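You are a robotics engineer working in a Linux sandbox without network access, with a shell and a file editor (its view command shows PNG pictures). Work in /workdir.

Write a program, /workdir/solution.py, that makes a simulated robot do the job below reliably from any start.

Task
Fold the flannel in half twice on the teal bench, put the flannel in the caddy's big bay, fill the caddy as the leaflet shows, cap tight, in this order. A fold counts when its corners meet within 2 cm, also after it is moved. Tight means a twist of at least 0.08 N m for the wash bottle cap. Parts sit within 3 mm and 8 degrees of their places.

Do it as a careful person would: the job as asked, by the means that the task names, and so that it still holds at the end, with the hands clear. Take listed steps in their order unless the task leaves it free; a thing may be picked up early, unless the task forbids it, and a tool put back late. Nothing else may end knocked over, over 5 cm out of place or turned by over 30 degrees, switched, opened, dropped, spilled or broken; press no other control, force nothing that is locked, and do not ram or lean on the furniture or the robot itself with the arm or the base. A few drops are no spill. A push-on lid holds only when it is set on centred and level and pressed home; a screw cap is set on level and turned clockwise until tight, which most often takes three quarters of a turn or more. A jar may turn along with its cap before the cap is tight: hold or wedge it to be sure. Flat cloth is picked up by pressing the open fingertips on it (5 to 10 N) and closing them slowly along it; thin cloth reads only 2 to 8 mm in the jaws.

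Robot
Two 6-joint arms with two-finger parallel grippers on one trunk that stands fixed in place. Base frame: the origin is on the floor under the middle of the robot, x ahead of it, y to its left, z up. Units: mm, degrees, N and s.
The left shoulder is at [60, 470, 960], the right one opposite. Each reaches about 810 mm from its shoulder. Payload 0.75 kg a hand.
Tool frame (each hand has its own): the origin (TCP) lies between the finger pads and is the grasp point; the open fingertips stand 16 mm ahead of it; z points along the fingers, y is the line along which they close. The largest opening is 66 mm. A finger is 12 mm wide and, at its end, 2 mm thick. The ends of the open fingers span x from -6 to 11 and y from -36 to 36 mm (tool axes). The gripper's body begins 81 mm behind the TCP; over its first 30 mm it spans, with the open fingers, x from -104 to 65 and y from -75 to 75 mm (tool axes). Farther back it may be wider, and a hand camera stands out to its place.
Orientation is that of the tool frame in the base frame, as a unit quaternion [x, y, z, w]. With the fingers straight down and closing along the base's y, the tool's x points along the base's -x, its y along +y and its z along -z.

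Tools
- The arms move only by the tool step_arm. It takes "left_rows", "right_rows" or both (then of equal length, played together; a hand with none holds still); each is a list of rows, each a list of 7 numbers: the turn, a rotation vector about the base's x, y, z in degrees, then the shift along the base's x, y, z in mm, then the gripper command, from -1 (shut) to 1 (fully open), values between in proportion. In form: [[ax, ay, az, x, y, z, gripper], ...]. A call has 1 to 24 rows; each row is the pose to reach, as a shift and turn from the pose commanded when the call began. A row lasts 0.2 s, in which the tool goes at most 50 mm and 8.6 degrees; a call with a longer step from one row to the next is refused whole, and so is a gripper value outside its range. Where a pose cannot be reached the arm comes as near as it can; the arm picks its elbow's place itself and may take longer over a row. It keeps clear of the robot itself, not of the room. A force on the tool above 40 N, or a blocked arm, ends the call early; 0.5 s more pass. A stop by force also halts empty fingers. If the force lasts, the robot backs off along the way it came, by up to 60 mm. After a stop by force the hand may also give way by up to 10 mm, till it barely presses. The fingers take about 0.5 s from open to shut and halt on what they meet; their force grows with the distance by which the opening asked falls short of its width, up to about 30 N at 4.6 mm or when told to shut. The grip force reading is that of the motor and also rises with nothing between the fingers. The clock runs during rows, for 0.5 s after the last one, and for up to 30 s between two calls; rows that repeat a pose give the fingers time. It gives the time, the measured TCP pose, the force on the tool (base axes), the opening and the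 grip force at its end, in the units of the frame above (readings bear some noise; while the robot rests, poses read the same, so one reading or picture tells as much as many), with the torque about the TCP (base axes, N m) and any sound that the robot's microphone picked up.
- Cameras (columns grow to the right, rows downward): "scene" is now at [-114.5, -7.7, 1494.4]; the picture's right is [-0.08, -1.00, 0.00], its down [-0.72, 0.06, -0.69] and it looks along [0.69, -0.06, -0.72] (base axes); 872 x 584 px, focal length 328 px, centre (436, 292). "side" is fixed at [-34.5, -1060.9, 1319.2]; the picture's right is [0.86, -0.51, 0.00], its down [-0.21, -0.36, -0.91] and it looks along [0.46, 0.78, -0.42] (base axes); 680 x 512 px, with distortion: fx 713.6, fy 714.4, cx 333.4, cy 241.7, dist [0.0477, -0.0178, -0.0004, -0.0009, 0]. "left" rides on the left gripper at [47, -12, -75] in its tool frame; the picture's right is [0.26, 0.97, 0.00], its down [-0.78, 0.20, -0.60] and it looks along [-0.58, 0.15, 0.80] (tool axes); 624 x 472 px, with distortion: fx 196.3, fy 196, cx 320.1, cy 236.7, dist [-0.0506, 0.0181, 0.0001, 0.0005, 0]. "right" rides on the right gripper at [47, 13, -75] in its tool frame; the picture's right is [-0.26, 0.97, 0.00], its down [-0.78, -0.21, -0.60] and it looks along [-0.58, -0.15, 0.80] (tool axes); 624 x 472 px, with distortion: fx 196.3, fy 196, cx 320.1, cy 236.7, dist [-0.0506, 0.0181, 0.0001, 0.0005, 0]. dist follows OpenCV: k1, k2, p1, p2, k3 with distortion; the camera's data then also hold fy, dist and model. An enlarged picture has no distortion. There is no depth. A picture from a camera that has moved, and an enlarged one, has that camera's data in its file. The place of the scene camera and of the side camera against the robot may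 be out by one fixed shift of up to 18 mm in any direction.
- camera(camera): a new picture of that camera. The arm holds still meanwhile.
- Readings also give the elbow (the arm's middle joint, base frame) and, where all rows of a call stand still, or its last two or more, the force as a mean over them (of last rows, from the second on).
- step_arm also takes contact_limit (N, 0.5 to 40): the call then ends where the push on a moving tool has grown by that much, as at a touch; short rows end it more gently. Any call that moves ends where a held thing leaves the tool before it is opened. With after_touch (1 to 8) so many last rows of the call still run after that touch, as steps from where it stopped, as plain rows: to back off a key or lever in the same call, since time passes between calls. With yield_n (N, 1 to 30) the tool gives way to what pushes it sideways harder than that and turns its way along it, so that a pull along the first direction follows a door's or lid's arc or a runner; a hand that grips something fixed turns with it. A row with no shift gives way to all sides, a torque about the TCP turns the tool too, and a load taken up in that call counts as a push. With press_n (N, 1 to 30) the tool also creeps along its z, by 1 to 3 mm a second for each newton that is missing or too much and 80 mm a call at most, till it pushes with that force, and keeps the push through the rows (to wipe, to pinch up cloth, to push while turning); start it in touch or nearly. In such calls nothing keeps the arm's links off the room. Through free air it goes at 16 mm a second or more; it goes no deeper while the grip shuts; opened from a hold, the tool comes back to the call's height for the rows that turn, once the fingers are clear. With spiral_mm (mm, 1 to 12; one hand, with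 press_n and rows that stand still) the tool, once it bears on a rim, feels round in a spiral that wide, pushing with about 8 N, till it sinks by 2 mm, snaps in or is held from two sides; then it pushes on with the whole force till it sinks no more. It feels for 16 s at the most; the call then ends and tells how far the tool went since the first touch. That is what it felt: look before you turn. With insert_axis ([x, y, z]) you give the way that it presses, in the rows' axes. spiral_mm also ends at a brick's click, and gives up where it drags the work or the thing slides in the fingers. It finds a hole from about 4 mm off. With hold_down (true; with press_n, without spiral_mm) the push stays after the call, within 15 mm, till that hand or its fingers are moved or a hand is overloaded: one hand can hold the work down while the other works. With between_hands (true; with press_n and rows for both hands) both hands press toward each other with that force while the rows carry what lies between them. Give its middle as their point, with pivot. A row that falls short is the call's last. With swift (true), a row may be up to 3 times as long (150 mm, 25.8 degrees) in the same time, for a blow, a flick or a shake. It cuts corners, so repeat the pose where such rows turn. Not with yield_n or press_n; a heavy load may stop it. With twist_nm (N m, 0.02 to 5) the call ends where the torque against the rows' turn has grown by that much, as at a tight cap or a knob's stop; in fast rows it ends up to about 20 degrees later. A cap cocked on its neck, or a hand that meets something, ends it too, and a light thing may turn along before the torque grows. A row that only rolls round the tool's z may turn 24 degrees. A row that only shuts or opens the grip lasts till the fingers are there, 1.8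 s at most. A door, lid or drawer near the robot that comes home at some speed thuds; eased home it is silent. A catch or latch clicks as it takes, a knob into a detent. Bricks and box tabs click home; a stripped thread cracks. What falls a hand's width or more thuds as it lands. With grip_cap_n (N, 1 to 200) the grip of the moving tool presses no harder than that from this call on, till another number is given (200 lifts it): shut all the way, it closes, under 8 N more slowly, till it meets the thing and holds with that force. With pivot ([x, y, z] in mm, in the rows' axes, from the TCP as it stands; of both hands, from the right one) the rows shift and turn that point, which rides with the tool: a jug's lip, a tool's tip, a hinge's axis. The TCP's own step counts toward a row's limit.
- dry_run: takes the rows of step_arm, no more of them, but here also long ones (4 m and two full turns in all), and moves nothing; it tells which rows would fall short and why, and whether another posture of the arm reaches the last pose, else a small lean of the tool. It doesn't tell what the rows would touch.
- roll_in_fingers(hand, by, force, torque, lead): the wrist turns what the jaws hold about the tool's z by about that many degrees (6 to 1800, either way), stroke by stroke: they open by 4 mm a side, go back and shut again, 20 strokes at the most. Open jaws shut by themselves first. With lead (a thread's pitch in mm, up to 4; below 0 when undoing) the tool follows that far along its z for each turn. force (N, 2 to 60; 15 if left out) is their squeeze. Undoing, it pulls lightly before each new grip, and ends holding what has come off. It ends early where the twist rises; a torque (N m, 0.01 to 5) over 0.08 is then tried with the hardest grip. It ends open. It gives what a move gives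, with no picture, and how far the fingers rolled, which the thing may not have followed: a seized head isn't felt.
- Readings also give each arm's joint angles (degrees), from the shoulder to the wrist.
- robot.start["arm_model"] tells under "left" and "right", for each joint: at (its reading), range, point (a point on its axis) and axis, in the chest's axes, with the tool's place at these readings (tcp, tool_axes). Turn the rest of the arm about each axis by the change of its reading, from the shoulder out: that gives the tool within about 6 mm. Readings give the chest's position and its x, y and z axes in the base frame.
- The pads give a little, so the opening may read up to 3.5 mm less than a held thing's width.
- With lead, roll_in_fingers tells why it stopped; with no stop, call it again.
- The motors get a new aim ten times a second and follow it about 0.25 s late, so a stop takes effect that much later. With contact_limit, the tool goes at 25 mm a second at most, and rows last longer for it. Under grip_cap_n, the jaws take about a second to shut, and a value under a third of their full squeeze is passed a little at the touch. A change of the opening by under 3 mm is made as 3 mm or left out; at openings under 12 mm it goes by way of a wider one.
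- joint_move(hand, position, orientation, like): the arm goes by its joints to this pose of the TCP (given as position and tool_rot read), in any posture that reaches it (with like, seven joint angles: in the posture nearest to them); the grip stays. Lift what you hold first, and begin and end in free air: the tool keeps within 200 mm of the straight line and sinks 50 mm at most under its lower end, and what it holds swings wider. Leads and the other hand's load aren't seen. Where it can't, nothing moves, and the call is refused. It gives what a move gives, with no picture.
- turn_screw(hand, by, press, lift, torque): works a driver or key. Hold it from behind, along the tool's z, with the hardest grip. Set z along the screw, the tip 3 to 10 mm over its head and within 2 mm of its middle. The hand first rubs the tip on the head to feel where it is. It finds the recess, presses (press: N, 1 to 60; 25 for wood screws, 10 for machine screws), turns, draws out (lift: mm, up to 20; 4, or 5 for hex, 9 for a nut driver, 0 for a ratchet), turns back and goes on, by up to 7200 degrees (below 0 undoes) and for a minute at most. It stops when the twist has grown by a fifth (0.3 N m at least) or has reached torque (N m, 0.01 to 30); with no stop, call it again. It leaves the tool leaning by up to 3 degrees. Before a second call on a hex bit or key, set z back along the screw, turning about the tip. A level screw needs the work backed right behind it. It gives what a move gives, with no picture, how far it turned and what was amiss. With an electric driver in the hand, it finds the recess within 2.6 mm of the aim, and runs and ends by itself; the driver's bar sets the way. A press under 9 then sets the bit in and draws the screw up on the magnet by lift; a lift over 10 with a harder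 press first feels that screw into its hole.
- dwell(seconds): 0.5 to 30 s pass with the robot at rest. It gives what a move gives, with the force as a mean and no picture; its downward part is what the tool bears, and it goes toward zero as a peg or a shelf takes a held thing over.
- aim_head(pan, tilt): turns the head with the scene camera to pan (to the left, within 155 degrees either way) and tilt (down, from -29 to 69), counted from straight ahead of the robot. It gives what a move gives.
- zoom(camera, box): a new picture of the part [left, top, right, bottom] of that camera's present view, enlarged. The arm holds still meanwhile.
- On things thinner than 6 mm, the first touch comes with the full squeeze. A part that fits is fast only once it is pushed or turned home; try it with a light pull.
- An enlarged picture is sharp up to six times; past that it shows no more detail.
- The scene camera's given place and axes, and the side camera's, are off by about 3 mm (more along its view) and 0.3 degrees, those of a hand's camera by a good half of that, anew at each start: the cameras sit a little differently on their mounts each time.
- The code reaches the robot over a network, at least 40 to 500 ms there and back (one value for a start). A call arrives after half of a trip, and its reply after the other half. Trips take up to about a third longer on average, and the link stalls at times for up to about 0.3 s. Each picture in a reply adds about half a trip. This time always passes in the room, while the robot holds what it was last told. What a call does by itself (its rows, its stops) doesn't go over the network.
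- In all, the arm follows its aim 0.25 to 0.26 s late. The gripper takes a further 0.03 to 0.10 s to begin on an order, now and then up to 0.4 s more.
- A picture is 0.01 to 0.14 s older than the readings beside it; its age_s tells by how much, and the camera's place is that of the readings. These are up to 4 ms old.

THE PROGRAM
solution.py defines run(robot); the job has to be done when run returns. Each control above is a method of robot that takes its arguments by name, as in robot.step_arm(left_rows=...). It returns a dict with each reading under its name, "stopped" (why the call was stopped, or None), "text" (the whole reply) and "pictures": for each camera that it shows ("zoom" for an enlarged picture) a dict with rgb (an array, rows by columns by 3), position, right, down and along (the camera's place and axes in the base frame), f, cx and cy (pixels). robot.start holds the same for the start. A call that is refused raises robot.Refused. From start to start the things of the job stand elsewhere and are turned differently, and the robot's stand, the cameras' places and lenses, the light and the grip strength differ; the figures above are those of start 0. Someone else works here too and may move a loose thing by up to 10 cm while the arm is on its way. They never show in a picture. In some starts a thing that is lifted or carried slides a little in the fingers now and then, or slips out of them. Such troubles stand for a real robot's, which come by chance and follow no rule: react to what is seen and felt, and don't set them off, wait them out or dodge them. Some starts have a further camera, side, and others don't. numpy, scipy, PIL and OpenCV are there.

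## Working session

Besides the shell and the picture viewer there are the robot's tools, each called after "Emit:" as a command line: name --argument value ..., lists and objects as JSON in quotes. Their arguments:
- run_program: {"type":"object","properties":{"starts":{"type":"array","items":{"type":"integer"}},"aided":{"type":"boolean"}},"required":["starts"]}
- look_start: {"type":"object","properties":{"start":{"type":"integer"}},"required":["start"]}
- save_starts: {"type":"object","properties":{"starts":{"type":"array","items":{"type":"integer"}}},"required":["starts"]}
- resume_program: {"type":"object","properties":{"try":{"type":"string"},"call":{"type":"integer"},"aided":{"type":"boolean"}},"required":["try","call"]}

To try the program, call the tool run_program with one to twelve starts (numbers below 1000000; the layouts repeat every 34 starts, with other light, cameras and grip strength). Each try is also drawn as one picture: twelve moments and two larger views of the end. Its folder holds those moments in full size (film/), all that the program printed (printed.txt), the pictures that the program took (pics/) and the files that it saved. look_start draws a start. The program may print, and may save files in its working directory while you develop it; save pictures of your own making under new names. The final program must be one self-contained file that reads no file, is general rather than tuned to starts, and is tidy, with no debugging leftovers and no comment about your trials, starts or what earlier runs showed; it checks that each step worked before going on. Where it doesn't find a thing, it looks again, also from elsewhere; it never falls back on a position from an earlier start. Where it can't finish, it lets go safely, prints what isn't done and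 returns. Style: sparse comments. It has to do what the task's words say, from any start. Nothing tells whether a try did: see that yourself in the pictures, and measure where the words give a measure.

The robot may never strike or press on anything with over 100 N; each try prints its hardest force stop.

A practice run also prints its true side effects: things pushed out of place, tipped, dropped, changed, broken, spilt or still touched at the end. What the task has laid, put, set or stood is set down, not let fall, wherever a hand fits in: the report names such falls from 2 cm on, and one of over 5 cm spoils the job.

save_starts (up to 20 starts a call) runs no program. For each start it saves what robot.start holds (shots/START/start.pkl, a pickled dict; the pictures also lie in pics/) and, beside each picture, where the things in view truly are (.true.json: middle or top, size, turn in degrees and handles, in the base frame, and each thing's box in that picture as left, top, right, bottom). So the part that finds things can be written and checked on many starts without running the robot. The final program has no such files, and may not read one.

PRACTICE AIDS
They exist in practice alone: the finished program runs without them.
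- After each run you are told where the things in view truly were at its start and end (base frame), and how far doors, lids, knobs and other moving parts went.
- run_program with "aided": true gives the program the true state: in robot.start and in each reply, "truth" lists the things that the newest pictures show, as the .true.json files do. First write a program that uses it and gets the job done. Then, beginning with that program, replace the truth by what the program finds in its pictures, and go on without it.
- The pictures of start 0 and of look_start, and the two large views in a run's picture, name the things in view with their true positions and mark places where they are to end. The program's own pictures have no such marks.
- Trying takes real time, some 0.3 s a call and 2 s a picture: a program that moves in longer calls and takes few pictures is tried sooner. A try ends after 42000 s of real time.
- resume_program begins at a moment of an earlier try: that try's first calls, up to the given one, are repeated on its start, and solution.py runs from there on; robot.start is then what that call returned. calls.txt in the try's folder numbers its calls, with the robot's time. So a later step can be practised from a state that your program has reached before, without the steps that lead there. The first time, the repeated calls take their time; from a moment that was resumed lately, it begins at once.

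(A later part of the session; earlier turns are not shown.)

```bash
cd /workdir && ls . src exp dev runs && cat src/a_geom.py src/b_arm.py
```

```text
.:
build.py
dev
exp
mont.py
pics
runs
shots
show.py
solution.py
src
start0
tmp
tools_m.py

dev:
ba.pkl
ba.py
em.py
em2.py
geo0.py
harness.py
kin0.py
lay.py
lib.py
ov.py
p0.py
p1.py
p2.py
p3.py
p4.py
p5.py
p6.py
p7.py
p8.py
p9.py
t1.py
t2.py
t3.py
t4.py
t5.py
t6.py

exp:
c1.py
c10.py
c2.py
c3.py
c4.py
c5.py
c6.py
c7.py
c8.py
c9.py
cal.py
common.py
e1.py
e2.py
e3.py
p1.py
p2.py
p3.py

runs:
002_start1
004_start9
005_start9
006_start9
007_start9
008_start10
008_start11
008_start9
009_start10
009_start9
010_start10
011_start10
012_start9
013_start9
014_start9
015_start9
016_start15
016_start8
016_start9
017_start9
018_start9
019_start9
020_start9
021_start9
022_start9
023_start9
024_start9
025_start9
026_start9
027_start9
028_start1
028_start14
028_start24
028_start5
028_start7
028_start9
029_start9

src:
a_geom.py
b_arm.py
c_fit.py
d_shapes.py
e_room.py
m_bench.py
p_parts.py
y_job.py
import copy

import cv2
import numpy as np
from scipy import ndimage

BENCH = 740.0
UP = np.array([0.0, 0.0, 1.0])
DEG = np.pi / 180


class Trouble(Exception):
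    """A step did not work out."""


# ---------------------------------------------------------------- geometry

def vec(*values):
    return np.array(values, float)


def norm(v):
    return float(np.linalg.norm(v))


def unit(v):
    v = np.asarray(v, float)
    return v / (np.linalg.norm(v, axis=-1, keepdims=True) + 1e-12)


def wrap(angle, period=360.0):
    return (angle + period / 2) % period - period / 2


def heading(v):
    return float(np.degrees(np.arctan2(v[1], v[0])))


def toward(degrees):
    return vec(np.cos(degrees * DEG), np.sin(degrees * DEG), 0)


def rot(rotvec):
    return cv2.Rodrigues(np.asarray(rotvec, float).reshape(3, 1))[0]


def rotvec_of(R):
    v = vec(R[2, 1] - R[1, 2], R[0, 2] - R[2, 0], R[1, 0] - R[0, 1]) / 2
    cos = (np.trace(R) - 1) / 2
    if cos < -0.99:
        return cv2.Rodrigues(np.ascontiguousarray(R))[0].ravel()
    return unit(v) * np.arctan2(norm(v), cos)


def square_up(R):
    u, _, vt = np.linalg.svd(np.asarray(R, float))
    return u @ vt


def pose(p=(0, 0, 0), R=None):
    T = np.eye(4)
    T[:3, 3] = p
    if R is not None:
        T[:3, :3] = R
    return T


def flat_pose(x, y, yaw=0.0, z=BENCH):
    return pose((x, y, z), rot(UP * yaw * DEG))


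def inv(T):
    return pose(-T[:3, :3].T @ T[:3, 3], T[:3, :3].T)


def apply(T, points):
    return np.asarray(points, float) @ T[:3, :3].T + T[:3, 3]


def nudged(T, d):
    """T shifted by d[:3] and turned about its own origin by d[3:], both in the outer axes."""
    return pose(T[:3, 3] + d[:3], rot(d[3:]) @ T[:3, :3])


def shifted(T, d):
    return pose(T[:3, 3] + d, T[:3, :3])


def gap(A, B):
    """The nudge that takes B to A."""
    return np.r_[A[:3, 3] - B[:3, 3], rotvec_of(A[:3, :3] @ B[:3, :3].T)]


def mean_pose(poses):
    mean = np.mean(poses, 0)
    return pose(mean[:3, 3], square_up(mean[:3, :3]))


def lever(arm):
    """Carries a nudge about one point over to a point that lies at arm from it."""
    M = np.eye(6)
    M[:3, 3:] = [[0, arm[2], -arm[1]], [-arm[2], 0, arm[0]], [arm[1], -arm[0], 0]]
    return M


def spread(shift, turn):
    return np.diag(np.r_[np.ones(3) * shift, np.ones(3) * turn * DEG] ** 2)


def tilt_of(T):
    return float(np.degrees(np.arccos(np.clip(T[2, 2], -1, 1))))


def hand_pose(p, facing, lean=0.0, lean_to=None):
    """Fingers down with the camera looking toward facing; the tips lean out toward lean_to."""
    R = rot(UP * facing * DEG) @ np.diag([-1.0, 1.0, -1.0])
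    way = toward(facing if lean_to is None else lean_to)
    return pose(p, rot(np.cross(way, UP) * lean * DEG) @ R)


class View:
    """A picture with its camera."""

    def __init__(self, picture):
        self.rgb = np.asarray(picture["rgb"])
        axes = np.column_stack([picture["right"], picture["down"], picture["along"]])
        self.T = self.told = pose(picture["position"], square_up(axes))
        self.f = vec(picture["f"], picture.get("fy", picture["f"]))
        self.c = vec(picture["cx"], picture["cy"]) - 0.5
        self.dist = np.array(picture.get("dist", [0.0] * 5), float)
        self.size = vec(self.rgb.shape[1], self.rgb.shape[0])
        self.hidden = np.zeros(self.rgb.shape[:2], bool)

    @property
    def eye(self):
        return self.T[:3, 3]

    def _bend(self, x, y):
        k1, k2, p1, p2, k3 = self.dist
        r2 = np.minimum(x * x + y * y, 6.0)
        return (1 + r2 * (k1 + r2 * (k2 + r2 * k3)),
                2 * p1 * x * y + p2 * (r2 + 2 * x * x), p1 * (r2 + 2 * y * y) + 2 * p2 * x * y)

    def project(self, points):
        X = (np.asarray(points, float) - self.eye) @ self.T[:3, :3]
        z = np.maximum(X[..., 2], 0.02 * np.linalg.norm(X, axis=-1) + 1e-6)
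        x, y = X[..., 0] / z, X[..., 1] / z
        g, dx, dy = self._bend(x, y)
        return np.stack([x * g + dx, y * g + dy], -1) * self.f + self.c

    def rays(self, pixels):
        d = (np.asarray(pixels, float) - self.c) / self.f
        x, y = d[..., 0], d[..., 1]
        for _ in range(8 if self.dist.any() else 0):
            g, dx, dy = self._bend(x, y)
            x, y = (d[..., 0] - dx) / g, (d[..., 1] - dy) / g
        return unit(np.stack([x, y, np.ones_like(x)], -1) @ self.T[:3, :3].T)

    def on_plane(self, pixels, z):
        D = self.rays(pixels)
        return self.eye + D * ((z - self.eye[2]) / np.minimum(D[..., 2], -1e-3))[..., None]

    def sees(self, pixels, margin=5):
        inside = ((pixels >= margin) & (pixels <= self.size - 1 - margin)).all(-1)
        return inside & ~self.pick(self.hidden, pixels)

    def scale(self, point):
        """Pixels to a millimetre at this point."""
        return self.f[0] / max((np.asarray(point) - self.eye) @ self.T[:3, 2], 20.0)

    def pick(self, image, pixels):
        at = np.clip(pixels, 0, self.size - 1).round().astype(int)
        return image[at[..., 1], at[..., 0]]

    def box_about(self, points, margin=3):
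        """The part of the picture to enlarge so that it shows these points."""
        pixels = self.project(points)
        half = np.clip(max((np.ptp(pixels, axis=0) / 2 + margin) / self.size), 1 / 12, 0.5) * self.size
        middle = np.clip((pixels.min(0) + pixels.max(0)) / 2, half, self.size - half)
        return [int(v) for v in np.clip(np.r_[middle - half, middle + half].round(), 0, np.r_[self.size, self.size])]

    def hide(self, points, grow=3):
        """Marks what lies behind the convex hull of these points as not to be used."""
        hull = cv2.convexHull(np.clip(self.project(points), -3000, 3000).round().astype(np.int32))
        mask = np.zeros(self.hidden.shape, np.uint8)
        cv2.fillConvexPoly(mask, hull, 1)
        if grow:
            cv2.polylines(mask, [hull], True, 1, 2 * grow)
        self.hidden = self.hidden | (mask > 0)


class Plan:
    """A level grid over the bench: rows run along x, columns along y."""

    def __init__(self, low, high, step):
        self.low, self.step = np.asarray(low, float)[:2], step
        self.shape = tuple(np.ceil((np.asarray(high)[:2] - self.low) / step).astype(int) + 1)
        self.xy = self.world(np.stack(np.indices(self.shape), -1))

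    def world(self, cells):
        return self.low + np.asarray(cells, float) * self.step

    def cells(self, points):
        return (np.asarray(points, float)[..., :2] - self.low) / self.step

    def warp(self, view, z, image=None):
        """The picture laid out on the plane at height z, and where it is valid."""
        pixels = view.project(np.dstack([self.xy, np.full(self.shape, float(z))]))
        image = view.rgb if image is None else image
        flat = cv2.remap(image, pixels.astype(np.float32), None, cv2.INTER_LINEAR,
                         borderMode=cv2.BORDER_REPLICATE)
        return flat.astype(np.float32), view.sees(pixels, 1)

    def fill(self, polygon):
        mask = np.zeros(self.shape, np.uint8)
        cv2.fillPoly(mask, [(self.cells(polygon)[:, ::-1] * 16).round().astype(np.int32)], 1, shift=4)
        return mask > 0


def box_corners(low, high):
    return np.array([[x, y, z] for x in (low[0], high[0]) for y in (low[1], high[1])
                     for z in (low[2], high[2])], float)


def ring(radius, z, count=24):
    a = np.arange(count) * 2 * np.pi / count
    return np.stack([radius * np.cos(a), radius * np.sin(a), np.full(count, float(z))], 1)
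# ---------------------------------------------------------------- arms

JOINTS = [0, 1, 3, 4, 5, 6]
REACH = 597.0
WRIST = 200.0
TIP = 16.0
OPEN = 66.0
# Unknowns of an arm: joint zeros, foot shift and turn, camera mount shift and turn, sag.
DOUBT = np.r_[[2 * DEG] * 6, 11, 11, 5, [0.35 * DEG] * 3, [0.5] * 3, [0.25 * DEG] * 3, [0.3 * DEG] * 2]


class Arm:
    """One arm, moved in the bench's frame. It learns how its readings differ from where it truly is."""

    def __init__(self, robot, side):
        self.robot, self.side, self.reply = robot, side, robot.start
        model = robot.start["arm_model"][side]
        chest = np.array(robot.start["chest position"], float)
        self.home = np.radians(model["at"])[JOINTS]
        self.limits = np.radians(model["range"])[JOINTS]
        self.points = np.array(model["point"], float)[JOINTS] + chest
        self.axes = unit(np.array(model["axis"], float)[JOINTS])
        self.tool = pose(np.array(model["tcp"]) + chest, square_up(np.array(model["tool_axes"]).T))
        self.shoulder = self.points[1]
        self.error = np.zeros(len(DOUBT))
        self.error_cov = np.diag(DOUBT ** 2)
        self.sightings = []
        self.grip = 1.0
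        self.take(robot.start)
        self.wide = View(robot.start["pictures"][side])
        self.mounts, self.lenses = [inv(self.read) @ self.wide.told], []
        self.lens = self.mounts[0]
        self.find_fingers(self.wide)
        self.command, self.aim, self.goal = None, self.T, self.q
        self.trend, self.bias = np.zeros(6), np.zeros(6)

    def _chain(self, q):
        R, t = np.eye(3), np.zeros(3)
        points, axes = np.zeros((6, 3)), np.zeros((6, 3))
        for j in range(6):
            points[j], axes[j] = R @ self.points[j] + t, R @ self.axes[j]
            turn = rot(axes[j] * (q[j] - self.home[j]))
            R, t = turn @ R, turn @ (t - points[j]) + points[j]
        T = pose(t, R) @ self.tool
        return T, np.r_[np.cross(axes, T[:3, 3] - points).T, axes.T], points

    def _true(self, q, error=None):
        e = self.error if error is None else error
        T, J, points = self._chain(q)
        out = [norm((points[4] - points[j])[:2]) / 500 for j in (1, 2)]
        T, J, _ = self._chain(q + e[:6] + np.r_[0, e[18:20] * out, 0, 0, 0])
        foot = pose(self.shoulder + e[6:9], rot(e[9:12])) @ pose(-self.shoulder)
        return foot @ T, J

    def _solve(self, T, q, forward):
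        for _ in range(30):
            now, J = forward(q)[:2]
            miss = gap(T, now) * vec(1, 1, 1, 200, 200, 200)
            if norm(miss) < 0.01:
                break
            J = J * vec(1, 1, 1, 200, 200, 200)[:, None]
            step = np.linalg.solve(J.T @ J + 4 * np.eye(6), J.T @ miss)
            q = q + step * min(1, 0.4 / np.abs(step).max())
            q[2] = max(q[2], 19 * DEG)
        return q

    def take(self, reply):
        self.reply = reply
        x, y, z, w = unit(self.value("tool_rot"))
        R = rot(unit(vec(x, y, z)) * 2 * np.arctan2(norm(vec(x, y, z)), w))
        self.read = pose(self.value("position"), R)
        self.q = self._solve(self.read, np.radians(self.value("joint angles"))[JOINTS], self._chain)

    def value(self, name):
        return np.array(self.reply[f"{self.side}_{name}"], float)

    @property
    def T(self):
        return self._true(self.q)[0] @ inv(self._chain(self.q)[0]) @ self.read

    @property
    def width(self):
        return float(self.value("width"))

    def stretch(self, T):
        """How far beyond comfortable reach this tool pose lies (negative: within)."""
        return norm(apply(T, (0, 0, -WRIST)) - self.shoulder - self.error[6:9]) - REACH

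    def bearing(self, p):
        return heading(np.asarray(p)[:2] - self.shoulder[:2])

    def lean_for(self, p, facing, spare=0.0, lean_to=None):
        """The least outward lean of the tool that brings p within reach, or None."""
        return next((lean for lean in np.arange(0.0, 76.0)
                     if self.stretch(hand_pose(p, facing, lean, lean_to)) <= -spare), None)

    # Seeing

    def _camera(self, q, error):
        return self._true(q, error)[0] @ self.lens @ pose(error[12:15], rot(error[15:18]))

    def _camera_slopes(self, q):
        T = self._camera(q, self.error)
        return T, np.stack([gap(self._camera(q, self.error + d), T) / d.sum()
                            for d in np.diag(DOUBT * 0.01)], 1)

    def camera_cov(self):
        H = self._camera_slopes(self.q)[1]
        return H @ self.error_cov @ H.T + spread(0.5, 0.15)

    def placed(self, view):
        view.tool = self.T
        view.T = view.tool @ self.lens @ pose(self.error[12:15], rot(self.error[15:18]))
        return view

    def look(self, around=None):
        """A picture from the hand, enlarged about these points if any are given."""
        if around is None:
            picture = self.robot.camera(camera=self.side)["pictures"][self.side]
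        else:
            box = self.placed(copy.copy(self.wide)).box_about(around)
            picture = self.robot.zoom(camera=self.side, box=box)["pictures"]["zoom"]
        view = View(picture)
        self.mounts = self.mounts[-30:] + [inv(self.read) @ view.told]
        self.read = view.told @ inv(mean_pose(self.mounts))
        self.q = self._solve(self.read, self.q, self._chain)
        self.placed(view)
        for side in (-1, 1):
            for part in FINGER:
                view.hide(apply(view.tool, (part + vec(0, self.width / 2, 0)) * vec(1, side, 1)))
        return view

    def find_fingers(self, view):
        lens = fit_fingers(view, mean_pose(self.mounts), self.width)
        if lens is not None:
            self.lenses.append(lens)
            self.lens = mean_pose(self.lenses)

    def learn(self, camera, cov):
        """Takes in that the camera, at the present joint readings, truly stands at this pose."""
        self.sightings.append((self.q.copy(), camera, np.linalg.inv(cov + spread(0.3, 0.08))))
        for _ in range(3):
            A, b = np.diag(DOUBT ** -2), -self.error / DOUBT ** 2
            for q, seen, weight in self.sightings:
                T, H = self._camera_slopes(q)
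                miss = gap(seen, T)
                weight = weight / (1 + (miss @ weight @ miss / 60 if _ else 0))
                A, b = A + H.T @ weight @ H, b + H.T @ weight @ miss
            self.error_cov = np.linalg.inv(A)
            self.error = self.error + self.error_cov @ b
        self.aim = self._true(self.goal)[0]

    # Moving

    def _lead(self, q):
        """How far each joint's command has to lead it: by its sag, and by its friction on the side it moves to."""
        T, _, points = self._chain(q)
        out = norm(((T[:3, 3] + points[4]) / 2 - self.shoulder)[:2])
        low = vec(-0.27, 0.1 - 0.0042 * out, -0.7, -0.15, -0.3, -0.3)
        high = vec(0.27, 0.3 - 0.0014 * out, -0.2, 0.15, 0.2, 0.3)
        return ((high + low) + self.trend * (high - low)) / 2 * DEG + self.bias

    def rest(self):
        """Takes the arm to be held just where it is, as it is after a stop."""
        self.trend, self.bias = np.zeros(6), np.zeros(6)
        self.command, self.aim, self.goal = self._chain(self.q + self._lead(self.q))[0], self.T, self.q

    def sync(self):
        """In free air: sets the commanded pose outright, so that it is known."""
        self.rest()
        T = self.command
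        half = rotvec_of(T[:3, :3]) / 2
        quaternion = np.r_[unit(half) * np.sin(norm(half)), np.cos(norm(half))]
        self.take(self.robot.joint_move(hand=self.side, position=T[:3, 3].tolist(), orientation=quaternion.tolist(),
                                         like=self.value("joint angles").tolist()))
        self.aim, self.goal = self.T, self.q

    def commands(self, path, trim=False):
        """The commands that take the tool along these poses. With trim, the last move's miss is made up for."""
        q, commands = self.q, []
        for T in path:
            goal = self._solve(T, q, self._true)
            trend = np.clip(self.trend + (goal - q) / (0.08 * DEG), -1, 1)
            if trim and not commands:
                gain = np.where(trend * self.trend > 0, 0.85, 0.45)
                self.bias = np.clip(self.bias + gain * (self.goal - q), -1.5 * DEG, 1.5 * DEG)
            self.bias = self.bias * np.exp(-np.abs(goal - q).max() / (40 * DEG))
            q, self.trend = goal, trend
            aim = q + self._lead(q)
            aim[2] = max(aim[2], 15 * DEG)
            commands.append(self._chain(aim)[0])
        self.aim, self.goal = path[-1], q
        return commands

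    def follow(self, path, width=None, trim=False, **options):
        """Plays tool poses, one a row. Returns why it stopped."""
        return play({self: (self.commands(path, trim), self.grip_for(width))}, **options)

    def grip_for(self, width):
        return self.grip if width is None else np.clip(np.asarray(width) / 33 - 1, -1, 1)

    def go(self, *stops, **options):
        return go({self: stops}, **options)

    def raised(self, T, height):
        """T lifted to at least this height over the bench, and drawn in if it has to be."""
        T = shifted(T, UP * max(BENCH + height - T[2, 3], 0))
        while self.stretch(T) > 0:
            T = shifted(T, -2 * toward(self.bearing(T[:3, 3])))
        return T

    def arc(self, start, end, step=130.0):
        """Poses from start to end on an arc about the shoulder, so as to stay within reach and not wind the wrist up."""
        def unswung(T):
            way = self.bearing(T[:3, 3])
            turn = rot(UP * -way * DEG)
            roll = heading(np.cross(turn @ T[:3, 1], UP))
            return vec(way, roll), pose(turn @ (T[:3, 3] - self.shoulder), rot(UP * -roll * DEG) @ turn @ T[:3, :3])

        (a, A), (b, B) = unswung(start), unswung(end)
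        count = int(max(norm(end[:3, 3] - start[:3, 3]), 3 * abs(b - a)[1], 200 * norm(gap(B, A)[3:])) / step) + 1
        poses = []
        for s in np.linspace(0, 1, count + 1):
            (way, roll), T = (a + (b - a) * s) * DEG, nudged(A, gap(B, A) * s)
            poses.append(self.raised(pose(self.shoulder + rot(UP * way) @ T[:3, 3], rot(UP * (way + roll)) @ T[:3, :3]), -99))
        return poses[:-1] + [end]

    def swing(self, T, speed=230.0, **options):
        return self.go(*self.arc(self.aim, T)[1:], speed=speed, **options)

    def settle(self, T, point=(0, 0, 0), within=0.8, depth=1.2, turn=1.0, tries=6):
        """Corrects the pose until this point of the tool lies so near to where T would have it."""
        for left in range(tries, -1, -1):
            now = self.T
            miss, twist = apply(T, point) - apply(now, point), gap(T, now)[3:]
            near = norm(miss[:2]) <= within and abs(miss[2]) <= depth and norm(twist) <= turn * DEG
            note('   settle', miss, twist / DEG)  #dev
            if near or not left:
                return near
            R = rot(twist * np.clip(2 * norm(twist) / (turn * DEG) - 1, 0, 1)) @ now[:3, :3]
            miss[2] *= np.clip(2 * abs(miss[2]) / depth - 1, 0, 1)
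            goal = pose(apply(now, point) + miss - R @ np.asarray(point, float), R)
            if self.follow([goal], trim=True):
                return False

    def set_width(self, width, rows=1, **options):
        return set_widths([self], width, rows, **options)


def play(moves, **options):
    """Sends commanded poses and grips, the same number for each arm. Returns why it stopped."""
    arms = list(moves)
    count = len(moves[arms[0]][0])
    rows = {arm: [] for arm in arms}
    last = {arm: arm.command for arm in arms}
    for k in range(count):
        steps = {arm: gap(moves[arm][0][k], last[arm]) for arm in arms}
        parts = int(max(max(norm(d[:3]) / 49, norm(d[3:]) / (8.4 * DEG)) for d in steps.values())) + 1
        for arm in arms:
            grip = np.broadcast_to(moves[arm][1], count)[k]
            rows[arm] += [(nudged(last[arm], steps[arm] * (i + 1) / parts), grip) for i in range(parts)]
            last[arm] = moves[arm][0][k]
    for first in range(0, len(rows[arms[0]]), 24):
        call = {}
        for arm in arms:
            batch = [(gap(T, arm.command), grip) for T, grip in rows[arm][first:first + 24]]
            call[f"{arm.side}_rows"] = [[float(v) for v in (*np.degrees(d[3:]), *d[:3], grip)] for d, grip in batch]
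        reply = arms[0].robot.step_arm(**call, **options)
        for arm in arms:
            arm.take(reply)
            arm.command, arm.grip = rows[arm][first:first + 24][-1]
            if reply["stopped"]:
                arm.rest()
        if reply["stopped"]:
            return reply["stopped"]
    return None


def go(stops, speed=200.0, width=None, trim=False, **options):
    """Moves each arm in straight lines through its tool poses, in step, easing out at the last."""
    paths = {arm: [arm.aim] for arm in stops}
    legs = list(zip(*stops.values()))
    for leg in legs:
        steps = {arm: gap(T, paths[arm][-1]) for arm, T in zip(stops, leg)}
        shift, turn = (max(norm(d[part]) for d in steps.values()) for part in (slice(3), slice(3, 6)))
        count = int(max(shift / (0.2 * speed), turn / (min(7.5, speed / 15) * DEG))) + 1
        shares = np.arange(1, count + 1) / count
        if leg is legs[-1] and max(shift, 200 * turn) / count > 10:
            shares = np.r_[shares[:-1], 1 - 0.4 / count, 1 - 0.12 / count, 1 - 0.02 / count, 1]
        for arm, path in paths.items():
            path += [nudged(path[-1], steps[arm] * s) for s in shares]
    return play({arm: (arm.commands(path[1:], trim), arm.grip_for(width)) for arm, path in paths.items()}, **options)


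def set_widths(arms, width, rows=1, **options):
    """Moves the fingers, over so many rows, with the arms still."""
    return play({arm: ([arm.command] * rows, np.linspace(arm.grip, arm.grip_for(width), rows + 1)[1:])
                 for arm in arms}, **options)
```

```bash
cd /workdir && cat src/c_fit.py src/d_shapes.py
```

```text
# ---------------------------------------------------------------- fitting models to edges

# One finger and its carriage, as convex pieces in the tool frame, counted from its inner face.
FINGER = [
    np.array([[x, y, z] for ends, y, z in [((-1, 9.2), -1, 14.7), ((-1, 9.2), 3.5, 14.7), ((-23, 21), 4, -46),
                                           ((-21, 19), 28, -40)] for x in ends]),
    np.array([[x, y, z] for ends, z in [((-23, 22), -42), ((-28, 29.5), -55), ((-24, 22), -76)] for x in ends
              for y in (4, 29)]),
]


def profiles(image, pixels, normals, offsets, along=(-1, 0, 1)):
    """Samples of the image across each edge."""
    tangents = np.stack([-normals[:, 1], normals[:, 0]], 1)
    line = pixels[:, None] + normals[:, None] * offsets[None, :, None]
    return sum(cv2.remap(image, (line + k * tangents[:, None]).astype(np.float32), None, cv2.INTER_LINEAR,
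                         borderMode=cv2.BORDER_REPLICATE) for k in along) / len(along)


def find_edges(image, pixels, normals, reach, least):
    """The nearest strong step along each normal: a rise in a grey image, any change in a colour one."""
    offsets = np.arange(-reach - 2.5, reach + 2.6, 0.5)
    slope = 2 * ndimage.gaussian_filter1d(profiles(image, pixels, normals, offsets), 1.6, axis=1, order=1)
    if slope.ndim == 3:
        slope = np.sqrt((slope ** 2).mean(2))
    peak = (slope[:, 1:-1] >= slope[:, :-2]) & (slope[:, 1:-1] >= slope[:, 2:]) & (slope[:, 1:-1] > least)
    score = peak * np.sqrt(np.maximum(slope[:, 1:-1], 0)) * np.exp(-0.7 * (offsets[1:-1] / reach) ** 2)
    k = score[:, 4:-4].argmax(1) + 5
    rows = np.arange(len(pixels))
    a, b, c = slope[rows, k - 1], slope[rows, k], slope[rows, k + 1]
    found = offsets[k] + 0.25 * np.clip((a - c) / np.minimum(a - 2 * b + c, -1e-6), -1, 1)
    return found, peak[rows, k - 1]


def edge_normals(view, points, tangents):
    pixels = view.project(points)
    t = unit(view.project(points + 0.3 * tangents) - pixels)
    return pixels, np.stack([-t[:, 1], t[:, 0]], 1)


class Fit:
    """A model's pose in a view, refined from a guess with covariance cov by laying its edges on the picture's."""

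    def __init__(self, view, T, cov, stages, guess=None, near=0.8):
        self.T, self.cov, self.share, self.count = T, cov, 0.0, 0
        guess = T if guess is None else guess
        prior = np.linalg.inv(cov)
        for edges, image, reach, least in stages:
            local, pixels, normals = edges(view, self.T)
            total = len(local)
            if total < 15:
                return
            offset, found = find_edges(image, pixels, normals, reach, least)
            if found.sum() < 12:
                return
            local, normals = local[found], normals[found]
            target = pixels[found] + normals * offset[found, None]
            for scale in (0.5, 0.3, 0.2, 0.15):
                points = apply(self.T, local)
                pixels = view.project(points)
                miss = ((target - pixels) * normals).sum(1)
                pull = np.stack([((view.project(points + 0.01 * e) - pixels) * normals).sum(1)
                                 for e in np.eye(3)], 1) * 100
                J = np.c_[pull, np.cross(points - self.T[:3, 3], pull)]
                # Neighbouring edge points err together, so each counts for less.
                weight = 0.5 / (1 + (miss / (scale * max(reach, 2.5))) ** 2) / max(1, reach / 3) ** 2
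                self.info = J.T @ (J * weight[:, None])
                step = np.linalg.solve(self.info + prior, J.T @ (weight * miss) + prior @ gap(guess, self.T))
                self.T = nudged(self.T, step)
        self.cov = np.linalg.inv(self.info + prior)
        self.count = int((np.abs(miss - J @ step) < near).sum())
        self.share = self.count / total


def fit_fingers(view, mount, width):
    """The camera's true place on the hand, from the outline of the open fingertips; None if they don't show."""
    heel, toe = vec(-0.44, width / 2 - 0.68, 14.15), vec(8.64, width / 2 - 0.68, 14.15)
    lines = [(heel, toe - heel, np.linspace(0.15, 0.85, 7)), (heel, vec(-0.358, 0.098, -1), np.linspace(2, 40, 14)),
             (toe + vec(0, 3.53, 0), vec(0.215, 0.392, -1), np.linspace(2, 22, 9))]
    local, tangents, cores = np.array([np.array([start + way * k, unit(way), (0, width / 2 + 4, -4)]) * (1, side, 1)
                                       for side in (-1, 1) for start, way, steps in lines
                                       for k in steps]).transpose(1, 0, 2)

    def edges(view, T):
        pixels, normals = edge_normals(view, apply(T, local), tangents)
        outward = np.sign(((pixels - view.project(apply(T, cores))) * normals).sum(1))
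        return local, pixels, normals * outward[:, None]

    view = copy.copy(view)
    view.T = mount
    grey = 16 * np.sqrt(view.rgb.max(2).astype(np.float32))
    M = lever(-mount[:3, 3])
    fit = Fit(view, np.eye(4), M @ spread(2.0, 0.2) @ M.T, [(edges, grey, reach, 3) for reach in (9, 7, 5, 3, 2)])
    return inv(fit.T) @ mount if fit.share > 0.8 else None


# ---------------------------------------------------------------- the caddy (its own frame, z from the bench)

FLOOR, RIM = 13.0, 22.0
BAY = vec(66.5, 0, 8)
SHORT_PEG, TALL_PEG, SOCKET = vec(-68, 60, FLOOR), vec(-68, -4, FLOOR), vec(-62, -64, FLOOR)
LONG_FRAME, SQUARE_FRAME = vec(-130, 36, FLOOR), vec(-127, -64, FLOOR)
OUTLINE = np.array([[-165, -103, 0], [165, -103, 0], [165, 103, 0], [-165, 103, 0]], float)


def frame_walls(centre, a, b, wall, foot, top):
    x, y = centre[:2]
    return [[[x - a, y - b, foot], [x - a + wall, y + b, top]], [[x + a - wall, y - b, foot], [x + a, y + b, top]],
            [[x - a, y - b, foot], [x + a, y - b + wall, top]], [[x - a, y + b - wall, foot], [x + a, y + b, top]]]


WALLS = np.array(frame_walls((0, 0), 165, 103, 6, 0, RIM) + [[[-31.9, -97, FLOOR], [-26.2, 97, RIM - 0.05]]]
                 + frame_walls(LONG_FRAME, 21.8, 54.8, 3.9, FLOOR, RIM - 0.05)
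                 + frame_walls(SQUARE_FRAME, 22.57, 22.57, 3.9, FLOOR, 28), float)
SOLIDS = np.concatenate([WALLS, [[[-26, -97, 0], [159, 97, 8]], [[-159, -97, 0], [-26, 97, FLOOR]]]])


def wall_edges(step=4.0):
    lines = [(vec(-159, s * 97, FLOOR), vec(-32, s * 97, FLOOR)) for s in (-1, 1)]
    lines.append((vec(-159, -97, FLOOR), vec(-159, 97, FLOOR)))
    for low, high in WALLS:
        corners = box_corners(low, high)
        lines += [(corners[i], corners[i | bit]) for i in range(8) for bit in (1, 2, 4) if not i & bit]
    points, tangents = [], []
    for a, b in lines:
        count = max(1, int(norm(b - a) / step))
        points += [a + (b - a) * (k + 0.5) / count for k in range(count)]
        tangents += [unit(b - a)] * count
    return np.array(points), np.array(tangents)


WALL_POINTS, WALL_TANGENTS = wall_edges()


def first_hit(boxes, eye, rays):
    rays = np.where(np.abs(rays) < 1e-9, 1e-9, rays)[:, None]
    a, b = (boxes[None, :, 0] - eye) / rays, (boxes[None, :, 1] - eye) / rays
    near, far = np.minimum(a, b).max(-1), np.maximum(a, b).min(-1)
    near = np.where((near <= far) & (near > 0), near, 1e6)
    return np.where(near.min(1) < 1e6, near.argmin(1), -1), near.min(1)


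def caddy_edges(view, T, creases=True):
    """The caddy's visible edges, with normals that point to the brighter wood."""
    pixels, normals = edge_normals(view, apply(T, WALL_POINTS), WALL_TANGENTS @ T[:3, :3].T)
    eye = apply(inv(T), view.eye)
    keep = np.nonzero(view.sees(pixels))[0]
    to = WALL_POINTS[keep] - eye
    keep = keep[first_hit(SOLIDS, eye, unit(to))[1] > np.linalg.norm(to, axis=1) - 0.05]
    pixels, normals = pixels[keep], normals[keep]

    def level(offset):
        rays = view.rays(pixels + normals * offset) @ T[:3, :3]
        solid, distance = first_hit(SOLIDS, eye, rays)
        top = creases & (eye[2] + rays[:, 2] * distance > SOLIDS[solid, 1, 2] - 1e-3)
        return np.where((solid < 0) | (solid > len(WALLS)), 0, np.where(solid == len(WALLS), -1, 1 + top))

    a, b = level(0.3), level(-0.3)
    clear = (a != b) & (a >= 0) & (b >= 0) & (a == level(2.0)) & (b == level(-2.0))
    return WALL_POINTS[keep][clear], pixels[clear], (normals * np.where(a > b, 1, -1)[:, None])[clear]


def caddy_outline(view, T):
    return caddy_edges(view, T, creases=False)


def fit_caddy(view, T, cov):
    """Finds the caddy near T; where the guess is loose, tries turns of the view first."""
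    rgb = view.rgb.astype(np.float32)
    if view.f[0] > 600:
        rgb = cv2.GaussianBlur(rgb, (0, 0), 0.9)
    hue, wood = rgb[..., 0] - rgb[..., 1], rgb[..., 0] - 0.6 * rgb[..., 1]
    fine = [(caddy_edges, wood, reach, 2.5) for reach in (2.5, 2, 2)]
    local, pixels, normals = caddy_outline(view, T)
    if len(local) < 30:
        return Fit(view, T, cov, [])
    points = apply(T, local[::len(local) // 150 + 1])
    normals = normals[::len(local) // 150 + 1]
    root = np.linalg.cholesky(cov)
    drift = np.mean(sum(((view.project(apply(nudged(T, d), local)) - pixels) ** 2).sum(1) for d in root.T)) ** 0.5
    starts = [T]
    if drift > 3:
        soft = cv2.GaussianBlur(hue, (0, 0), max(2.0, drift / 8))
        slope = np.dstack([cv2.Sobel(soft, cv2.CV_32F, 1, 0), cv2.Sobel(soft, cv2.CV_32F, 0, 1)])
        slope /= np.linalg.norm(slope, axis=2, keepdims=True) + 12
        draws = np.random.default_rng(0).normal(size=(6000, 6)) @ root.T * 1.2
        for shrink in (0.35, 0.15, 0):
            arm = points - T[:3, 3]
            swing = np.cross(draws[:, None, 3:], arm)
            moved = points + draws[:, None, :3] + swing + np.cross(draws[:, None, 3:], swing) / 2
            at = np.clip(view.project(moved), 0, view.size - 1).round().astype(int)
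            order = np.argsort(-(slope[at[..., 1], at[..., 0]] * normals).sum((1, 2)))
            best = draws[order[:20]]
            draws = np.repeat(best, 150, 0) + np.random.default_rng(1).normal(size=(3000, 6)) @ root.T * shrink
        starts += [nudged(T, d) for d in best[[0, 4, 12]]]
    rough = [(caddy_outline, hue, reach, 2.0) for reach in ((8, 6, 4, 3) if drift > 3 else (4, 3))]
    fits = []
    for start in starts[::-1]:
        fits.append(Fit(view, start, cov, rough + fine, guess=T))
        if fits[-1].share > 0.85:
            break
    return max(fits, key=lambda fit: fit.count)


def spot_caddy(view):
    """The caddy's rough pose from a wide view, by matching its plan."""
    plan = Plan((100, -650), (900, 500), 4.0)
    flat, valid = plan.warp(view, BENCH + 14)
    patch = Plan((-185, -185), (185, 185), 1.0)
    best = (-1.0, None)
    for yaw in range(-45, 46, 3):
        turn = flat_pose(0, 0, yaw, 0)
        picture = np.full(patch.shape + (3,), (70, 110, 100), np.float32)
        for (low, high), colour in zip(SOLIDS[::-1], [(45, 58, 48), (165, 115, 70)] + [(175, 120, 72)] * len(WALLS)):
            picture[patch.fill(apply(turn, box_corners(low, high)[[0, 2, 6, 4]]))] = colour
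        inside = patch.fill(apply(turn, OUTLINE * 1.12)).astype(np.float32)
        picture, inside = (cv2.resize(a, (93, 93), interpolation=cv2.INTER_AREA) for a in (picture, inside))
        score = cv2.matchTemplate(flat, picture, cv2.TM_CCOEFF_NORMED, mask=np.dstack([inside] * 3))
        score = np.nan_to_num(score, posinf=0, neginf=0) * valid[46:-46, 46:-46]
        cell = np.unravel_index(score.argmax(), score.shape)
        if score[cell] > best[0]:
            best = (float(score[cell]), flat_pose(*plan.world(np.add(cell, 46)), yaw))
    return best
# ---------------------------------------------------------------- the parts: shapes (z from the foot) and colours

def lathe(*profile):
    return np.concatenate([ring(radius, z, 48) for radius, z in profile])


def block(a, b, low, high, rounding):
    ball = np.concatenate([ring(np.cos(t), np.sin(t), 16) for t in np.linspace(-np.pi / 2, np.pi / 2, 7)])
    middle, half = vec(0, 0, (low + high) / 2), vec(a, b, (high - low) / 2) - rounding
    signs = box_corners((-1, -1, -1), (1, 1, 1))
    return np.concatenate([middle + half * s + rounding * ball[(ball * s >= -1e-9).all(1)] for s in signs])


class Kind:
    """pieces: convex, top first. skin: those that bear its colour. colour: the bounds of its hue, strength and
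    brightness (see tones). turn: after how many degrees it looks the same, 0 if round. label: a gap in the colour."""

    def __init__(self, pieces, skin, colour, turn=0, label=0):
        self.pieces, self.skin, self.colour = pieces, np.concatenate(pieces[skin]), colour
        self.turn, self.label = turn, label
        self.points = np.concatenate(pieces)
        self.half, self.height = self.points[:, :2].max(0), self.points[:, 2].max()
        self.box = box_corners(np.r_[-self.half, 0], np.r_[self.half, self.height])


KINDS = {
    "bottle": Kind([lathe((5.5, 80), (8, 77), (8, 65)), block(18, 18, 0, 65, 3.8)],
                   slice(1, 2), ((70, 145), (0.2, 2), (-2, 1)), 90, 40),
    "velvet brush": Kind([block(50, 17, 7, 36, 4.8), block(48.5, 15.5, 0, 7.5, 1)],
                         slice(0, 2), ((-36, 14), (0.28, 1.05), (-2, 0.15)), 180),
    "weight": Kind([lathe((13, 36), (14, 35), (14, 22)), lathe((23.3, 22), (24, 21.3), (24, 0.7), (23.3, 0))],
                   slice(0, 2), ((-105, -48), (0.4, 4), (-2, 1))),
    "stylus brush": Kind([lathe((6.8, 40), (12.3, 35.7), (12.3, 19.8)), lathe((4.65, 19.8), (4.65, 3), (2.8, 0))],
                         slice(0, 1), ((-13, 16), (0.68, 4), (-2, 1))),
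    "stand": Kind([lathe((5.7, 17)), lathe((20, 17)), lathe((20, 17), (20, 0))],
                  slice(1, 3), ((-50, -24), (0.32, 1.1), (-1.5, 1)), label=14),
    "adapter": Kind([lathe((4.05, 17.7)), lathe((18.5, 18), (19, 17.5)), lathe((19, 17.5), (19, 0))],
                    slice(1, 2), ((-40, 40), (0.14, 0.4), (-0.35, 2))),
    "cap": Kind([lathe((12.1, 18), (13.6, 15.3), (13.6, 0))], slice(0, 1), ((-40, 40), (0.13, 0.4), (-0.4, 2))),
}


def tones(view):
    """Each pixel against the teal bench: the direction and the size of its change in log(R/G) and log(B/G),
    and its change in log(G)."""
    if not hasattr(view, "tones"):
        level = np.log(cv2.GaussianBlur(view.rgb.astype(np.float32), (0, 0), 0.7) + 12)
        t = np.dstack([level[..., 0] - level[..., 1], level[..., 2] - level[..., 1], level[..., 1]])
        some, teal = t[::4, ::4].reshape(-1, 3), vec(-0.22, -0.07, 4.9)
        bench = some[(np.abs(some - teal) < (0.15, 0.12, 0.5)).all(1)]
        t -= (np.median(bench, 0) if len(bench) > len(some) / 12 else teal).astype(np.float32)
        view.tones = np.degrees(np.arctan2(t[..., 1], t[..., 0])), np.hypot(t[..., 0], t[..., 1]), t[..., 2]
    return view.tones


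def coloured(view, colour):
    like = (~view.hidden).astype(np.float32)
    for value, (low, high), edge in zip(tones(view), colour, (6, 0.06, 0.2)):
        like *= np.clip(np.minimum(value - low, high - value) / edge + 0.5, 0, 1)
    return like


def closed(mask, radius):
    pad = int(radius) + 2
    grown = cv2.distanceTransform(np.pad(~mask, pad, constant_values=True).astype(np.uint8), cv2.DIST_L2, 5) <= radius
    return cv2.distanceTransform(grown.astype(np.uint8), cv2.DIST_L2, 5)[pad:-pad, pad:-pad] > radius


def likeness(view, kind, near):
    like = coloured(view, kind.colour)
    if kind.label:
        like = np.maximum(like, closed(cv2.blur(like, (3, 3)) > 0.5, kind.label / 2 * view.scale(near)) & ~view.hidden)
    return like


def outline_of(pieces, view, T, step=4.0):
    """Points on the outlines of convex pieces, each of which hides those after it, with outward normals."""
    found, covered = [], np.zeros(view.hidden.shape, np.uint8)
    for piece in pieces:
        pixels = np.clip(view.project(apply(T, piece)), -3000, 3000)
        hull = cv2.convexHull(pixels.astype(np.float32), returnPoints=False).ravel()
        loop = np.r_[hull, hull[0]]
        sides = np.diff(pixels[loop], axis=0)
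        run = np.r_[0, np.cumsum(np.linalg.norm(sides, axis=1) + 1e-9)]
        count = int(np.clip(run[-1] / step, 16, 400))
        at = np.arange(0.5, count) * run[-1] / count
        local = np.stack([np.interp(at, run, piece[loop, k]) for k in range(3)], 1)
        side = unit(sides[np.searchsorted(run, at) - 1])
        spots = view.project(apply(T, local))
        keep = view.sees(spots) & (view.pick(covered, spots) == 0)
        found.append((local[keep], spots[keep], np.c_[side[:, 1], -side[:, 0]][keep]))
        polygon = pixels[hull].round().astype(np.int32)
        cv2.fillConvexPoly(covered, polygon, 1)
        cv2.polylines(covered, [polygon], True, 1, 3)
    return [np.concatenate(column) for column in zip(*found)]


def seek(view, kind, like, T, root):
    """Draws poses about T (root: the root of their covariance) until the outline parts the kind's colour from
    the rest. Returns how well it does so, from 0 to 1, and the pose."""
    rng, scale, score = np.random.default_rng(0), view.scale(T[:3, 3]), 0.0
    for shrink, band in ((1, 4.5), (0.5, 3.2), (0.25, 2.2), (0.1, 1.8)):
        local, _, normals = outline_of([kind.skin], view, T, 3 * scale)
        if len(local) < 8:
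            return 0.0, T
        draws = rng.normal(size=(500, root.shape[1])) @ root.T * shrink
        draws[0] = 0
        arm = local @ T[:3, :3].T
        swing = np.cross(draws[:, None, 3:], arm)
        pixels = view.project(T[:3, 3] + arm + draws[:, None, :3] + swing + np.cross(draws[:, None, 3:], swing) / 2)
        steps = [normals * max(band * scale, 1.2) * share for share in (0.4, 1)]
        scores = sum((view.pick(like, pixels - d) - view.pick(like, pixels + d)) * view.sees(pixels + d, 0)
                     for d in steps).mean(1) / 2
        score, T = float(scores.max()), nudged(T, draws[scores.argmax()])
    inner = view.project(apply(T, np.concatenate([local + (local.mean(0) - local) * s for s in (0.2, 0.4, 0.6)])))
    seen = view.sees(inner, 0)
    return score * min(1, 1.25 * view.pick(like, inner[seen]).sum() / max(seen.sum(), 1)), T


def fit_part(view, kind, T, cov, guess=None):
    scale = view.scale(T[:3, 3])
    image = 16 * np.sqrt(cv2.GaussianBlur(view.rgb.astype(np.float32), (0, 0), max(0.6, scale / 5)))

    def edges(view, T):
        return outline_of(kind.pieces, view, T, max(2.0, scale))

    stages = [(edges, image, max(2.0, np.round(2 * reach * scale) / 2), 1.5) for reach in (1.8, 1.2, 0.8, 0.6)]
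    return Fit(view, T, cov, stages, guess, near=max(0.8, 0.3 * scale))


def spot_parts(view, kind, low, high, most=5):
    """Places within these bounds where a part of this kind seems to stand, best first, with their scores."""
    like = likeness(view, kind, np.r_[np.add(low, high)[:2] / 2, BENCH])
    plan = Plan(low, high, 3.0)
    level = (kind.skin[:, 2].min() + kind.skin[:, 2].max()) / 2
    flat, valid = plan.warp(view, BENCH + level, cv2.GaussianBlur(like, (0, 0), 1.0))
    size = np.sqrt(kind.skin[:, :2].max(0).prod()) / 3
    blob = cv2.GaussianBlur(flat * valid, (0, 0), 0.7 * size) - 0.7 * cv2.GaussianBlur(flat * valid, (0, 0), 2 * size)
    peaks = np.argwhere((blob > 0.08) & (blob >= ndimage.maximum_filter(blob, 9)))
    root = np.diag(vec(7, 7, 0, 0, 0, 12 * DEG * bool(kind.turn)))
    found = []
    for cell in sorted(peaks, key=lambda cell: -blob[tuple(cell)])[:most]:
        found.append(max((seek(view, kind, like, flat_pose(*plan.world(cell), yaw), root)
                          for yaw in range(0, kind.turn or 1, 30)), key=lambda hit: hit[0]))
    return sorted(found, key=lambda hit: -hit[0])
```

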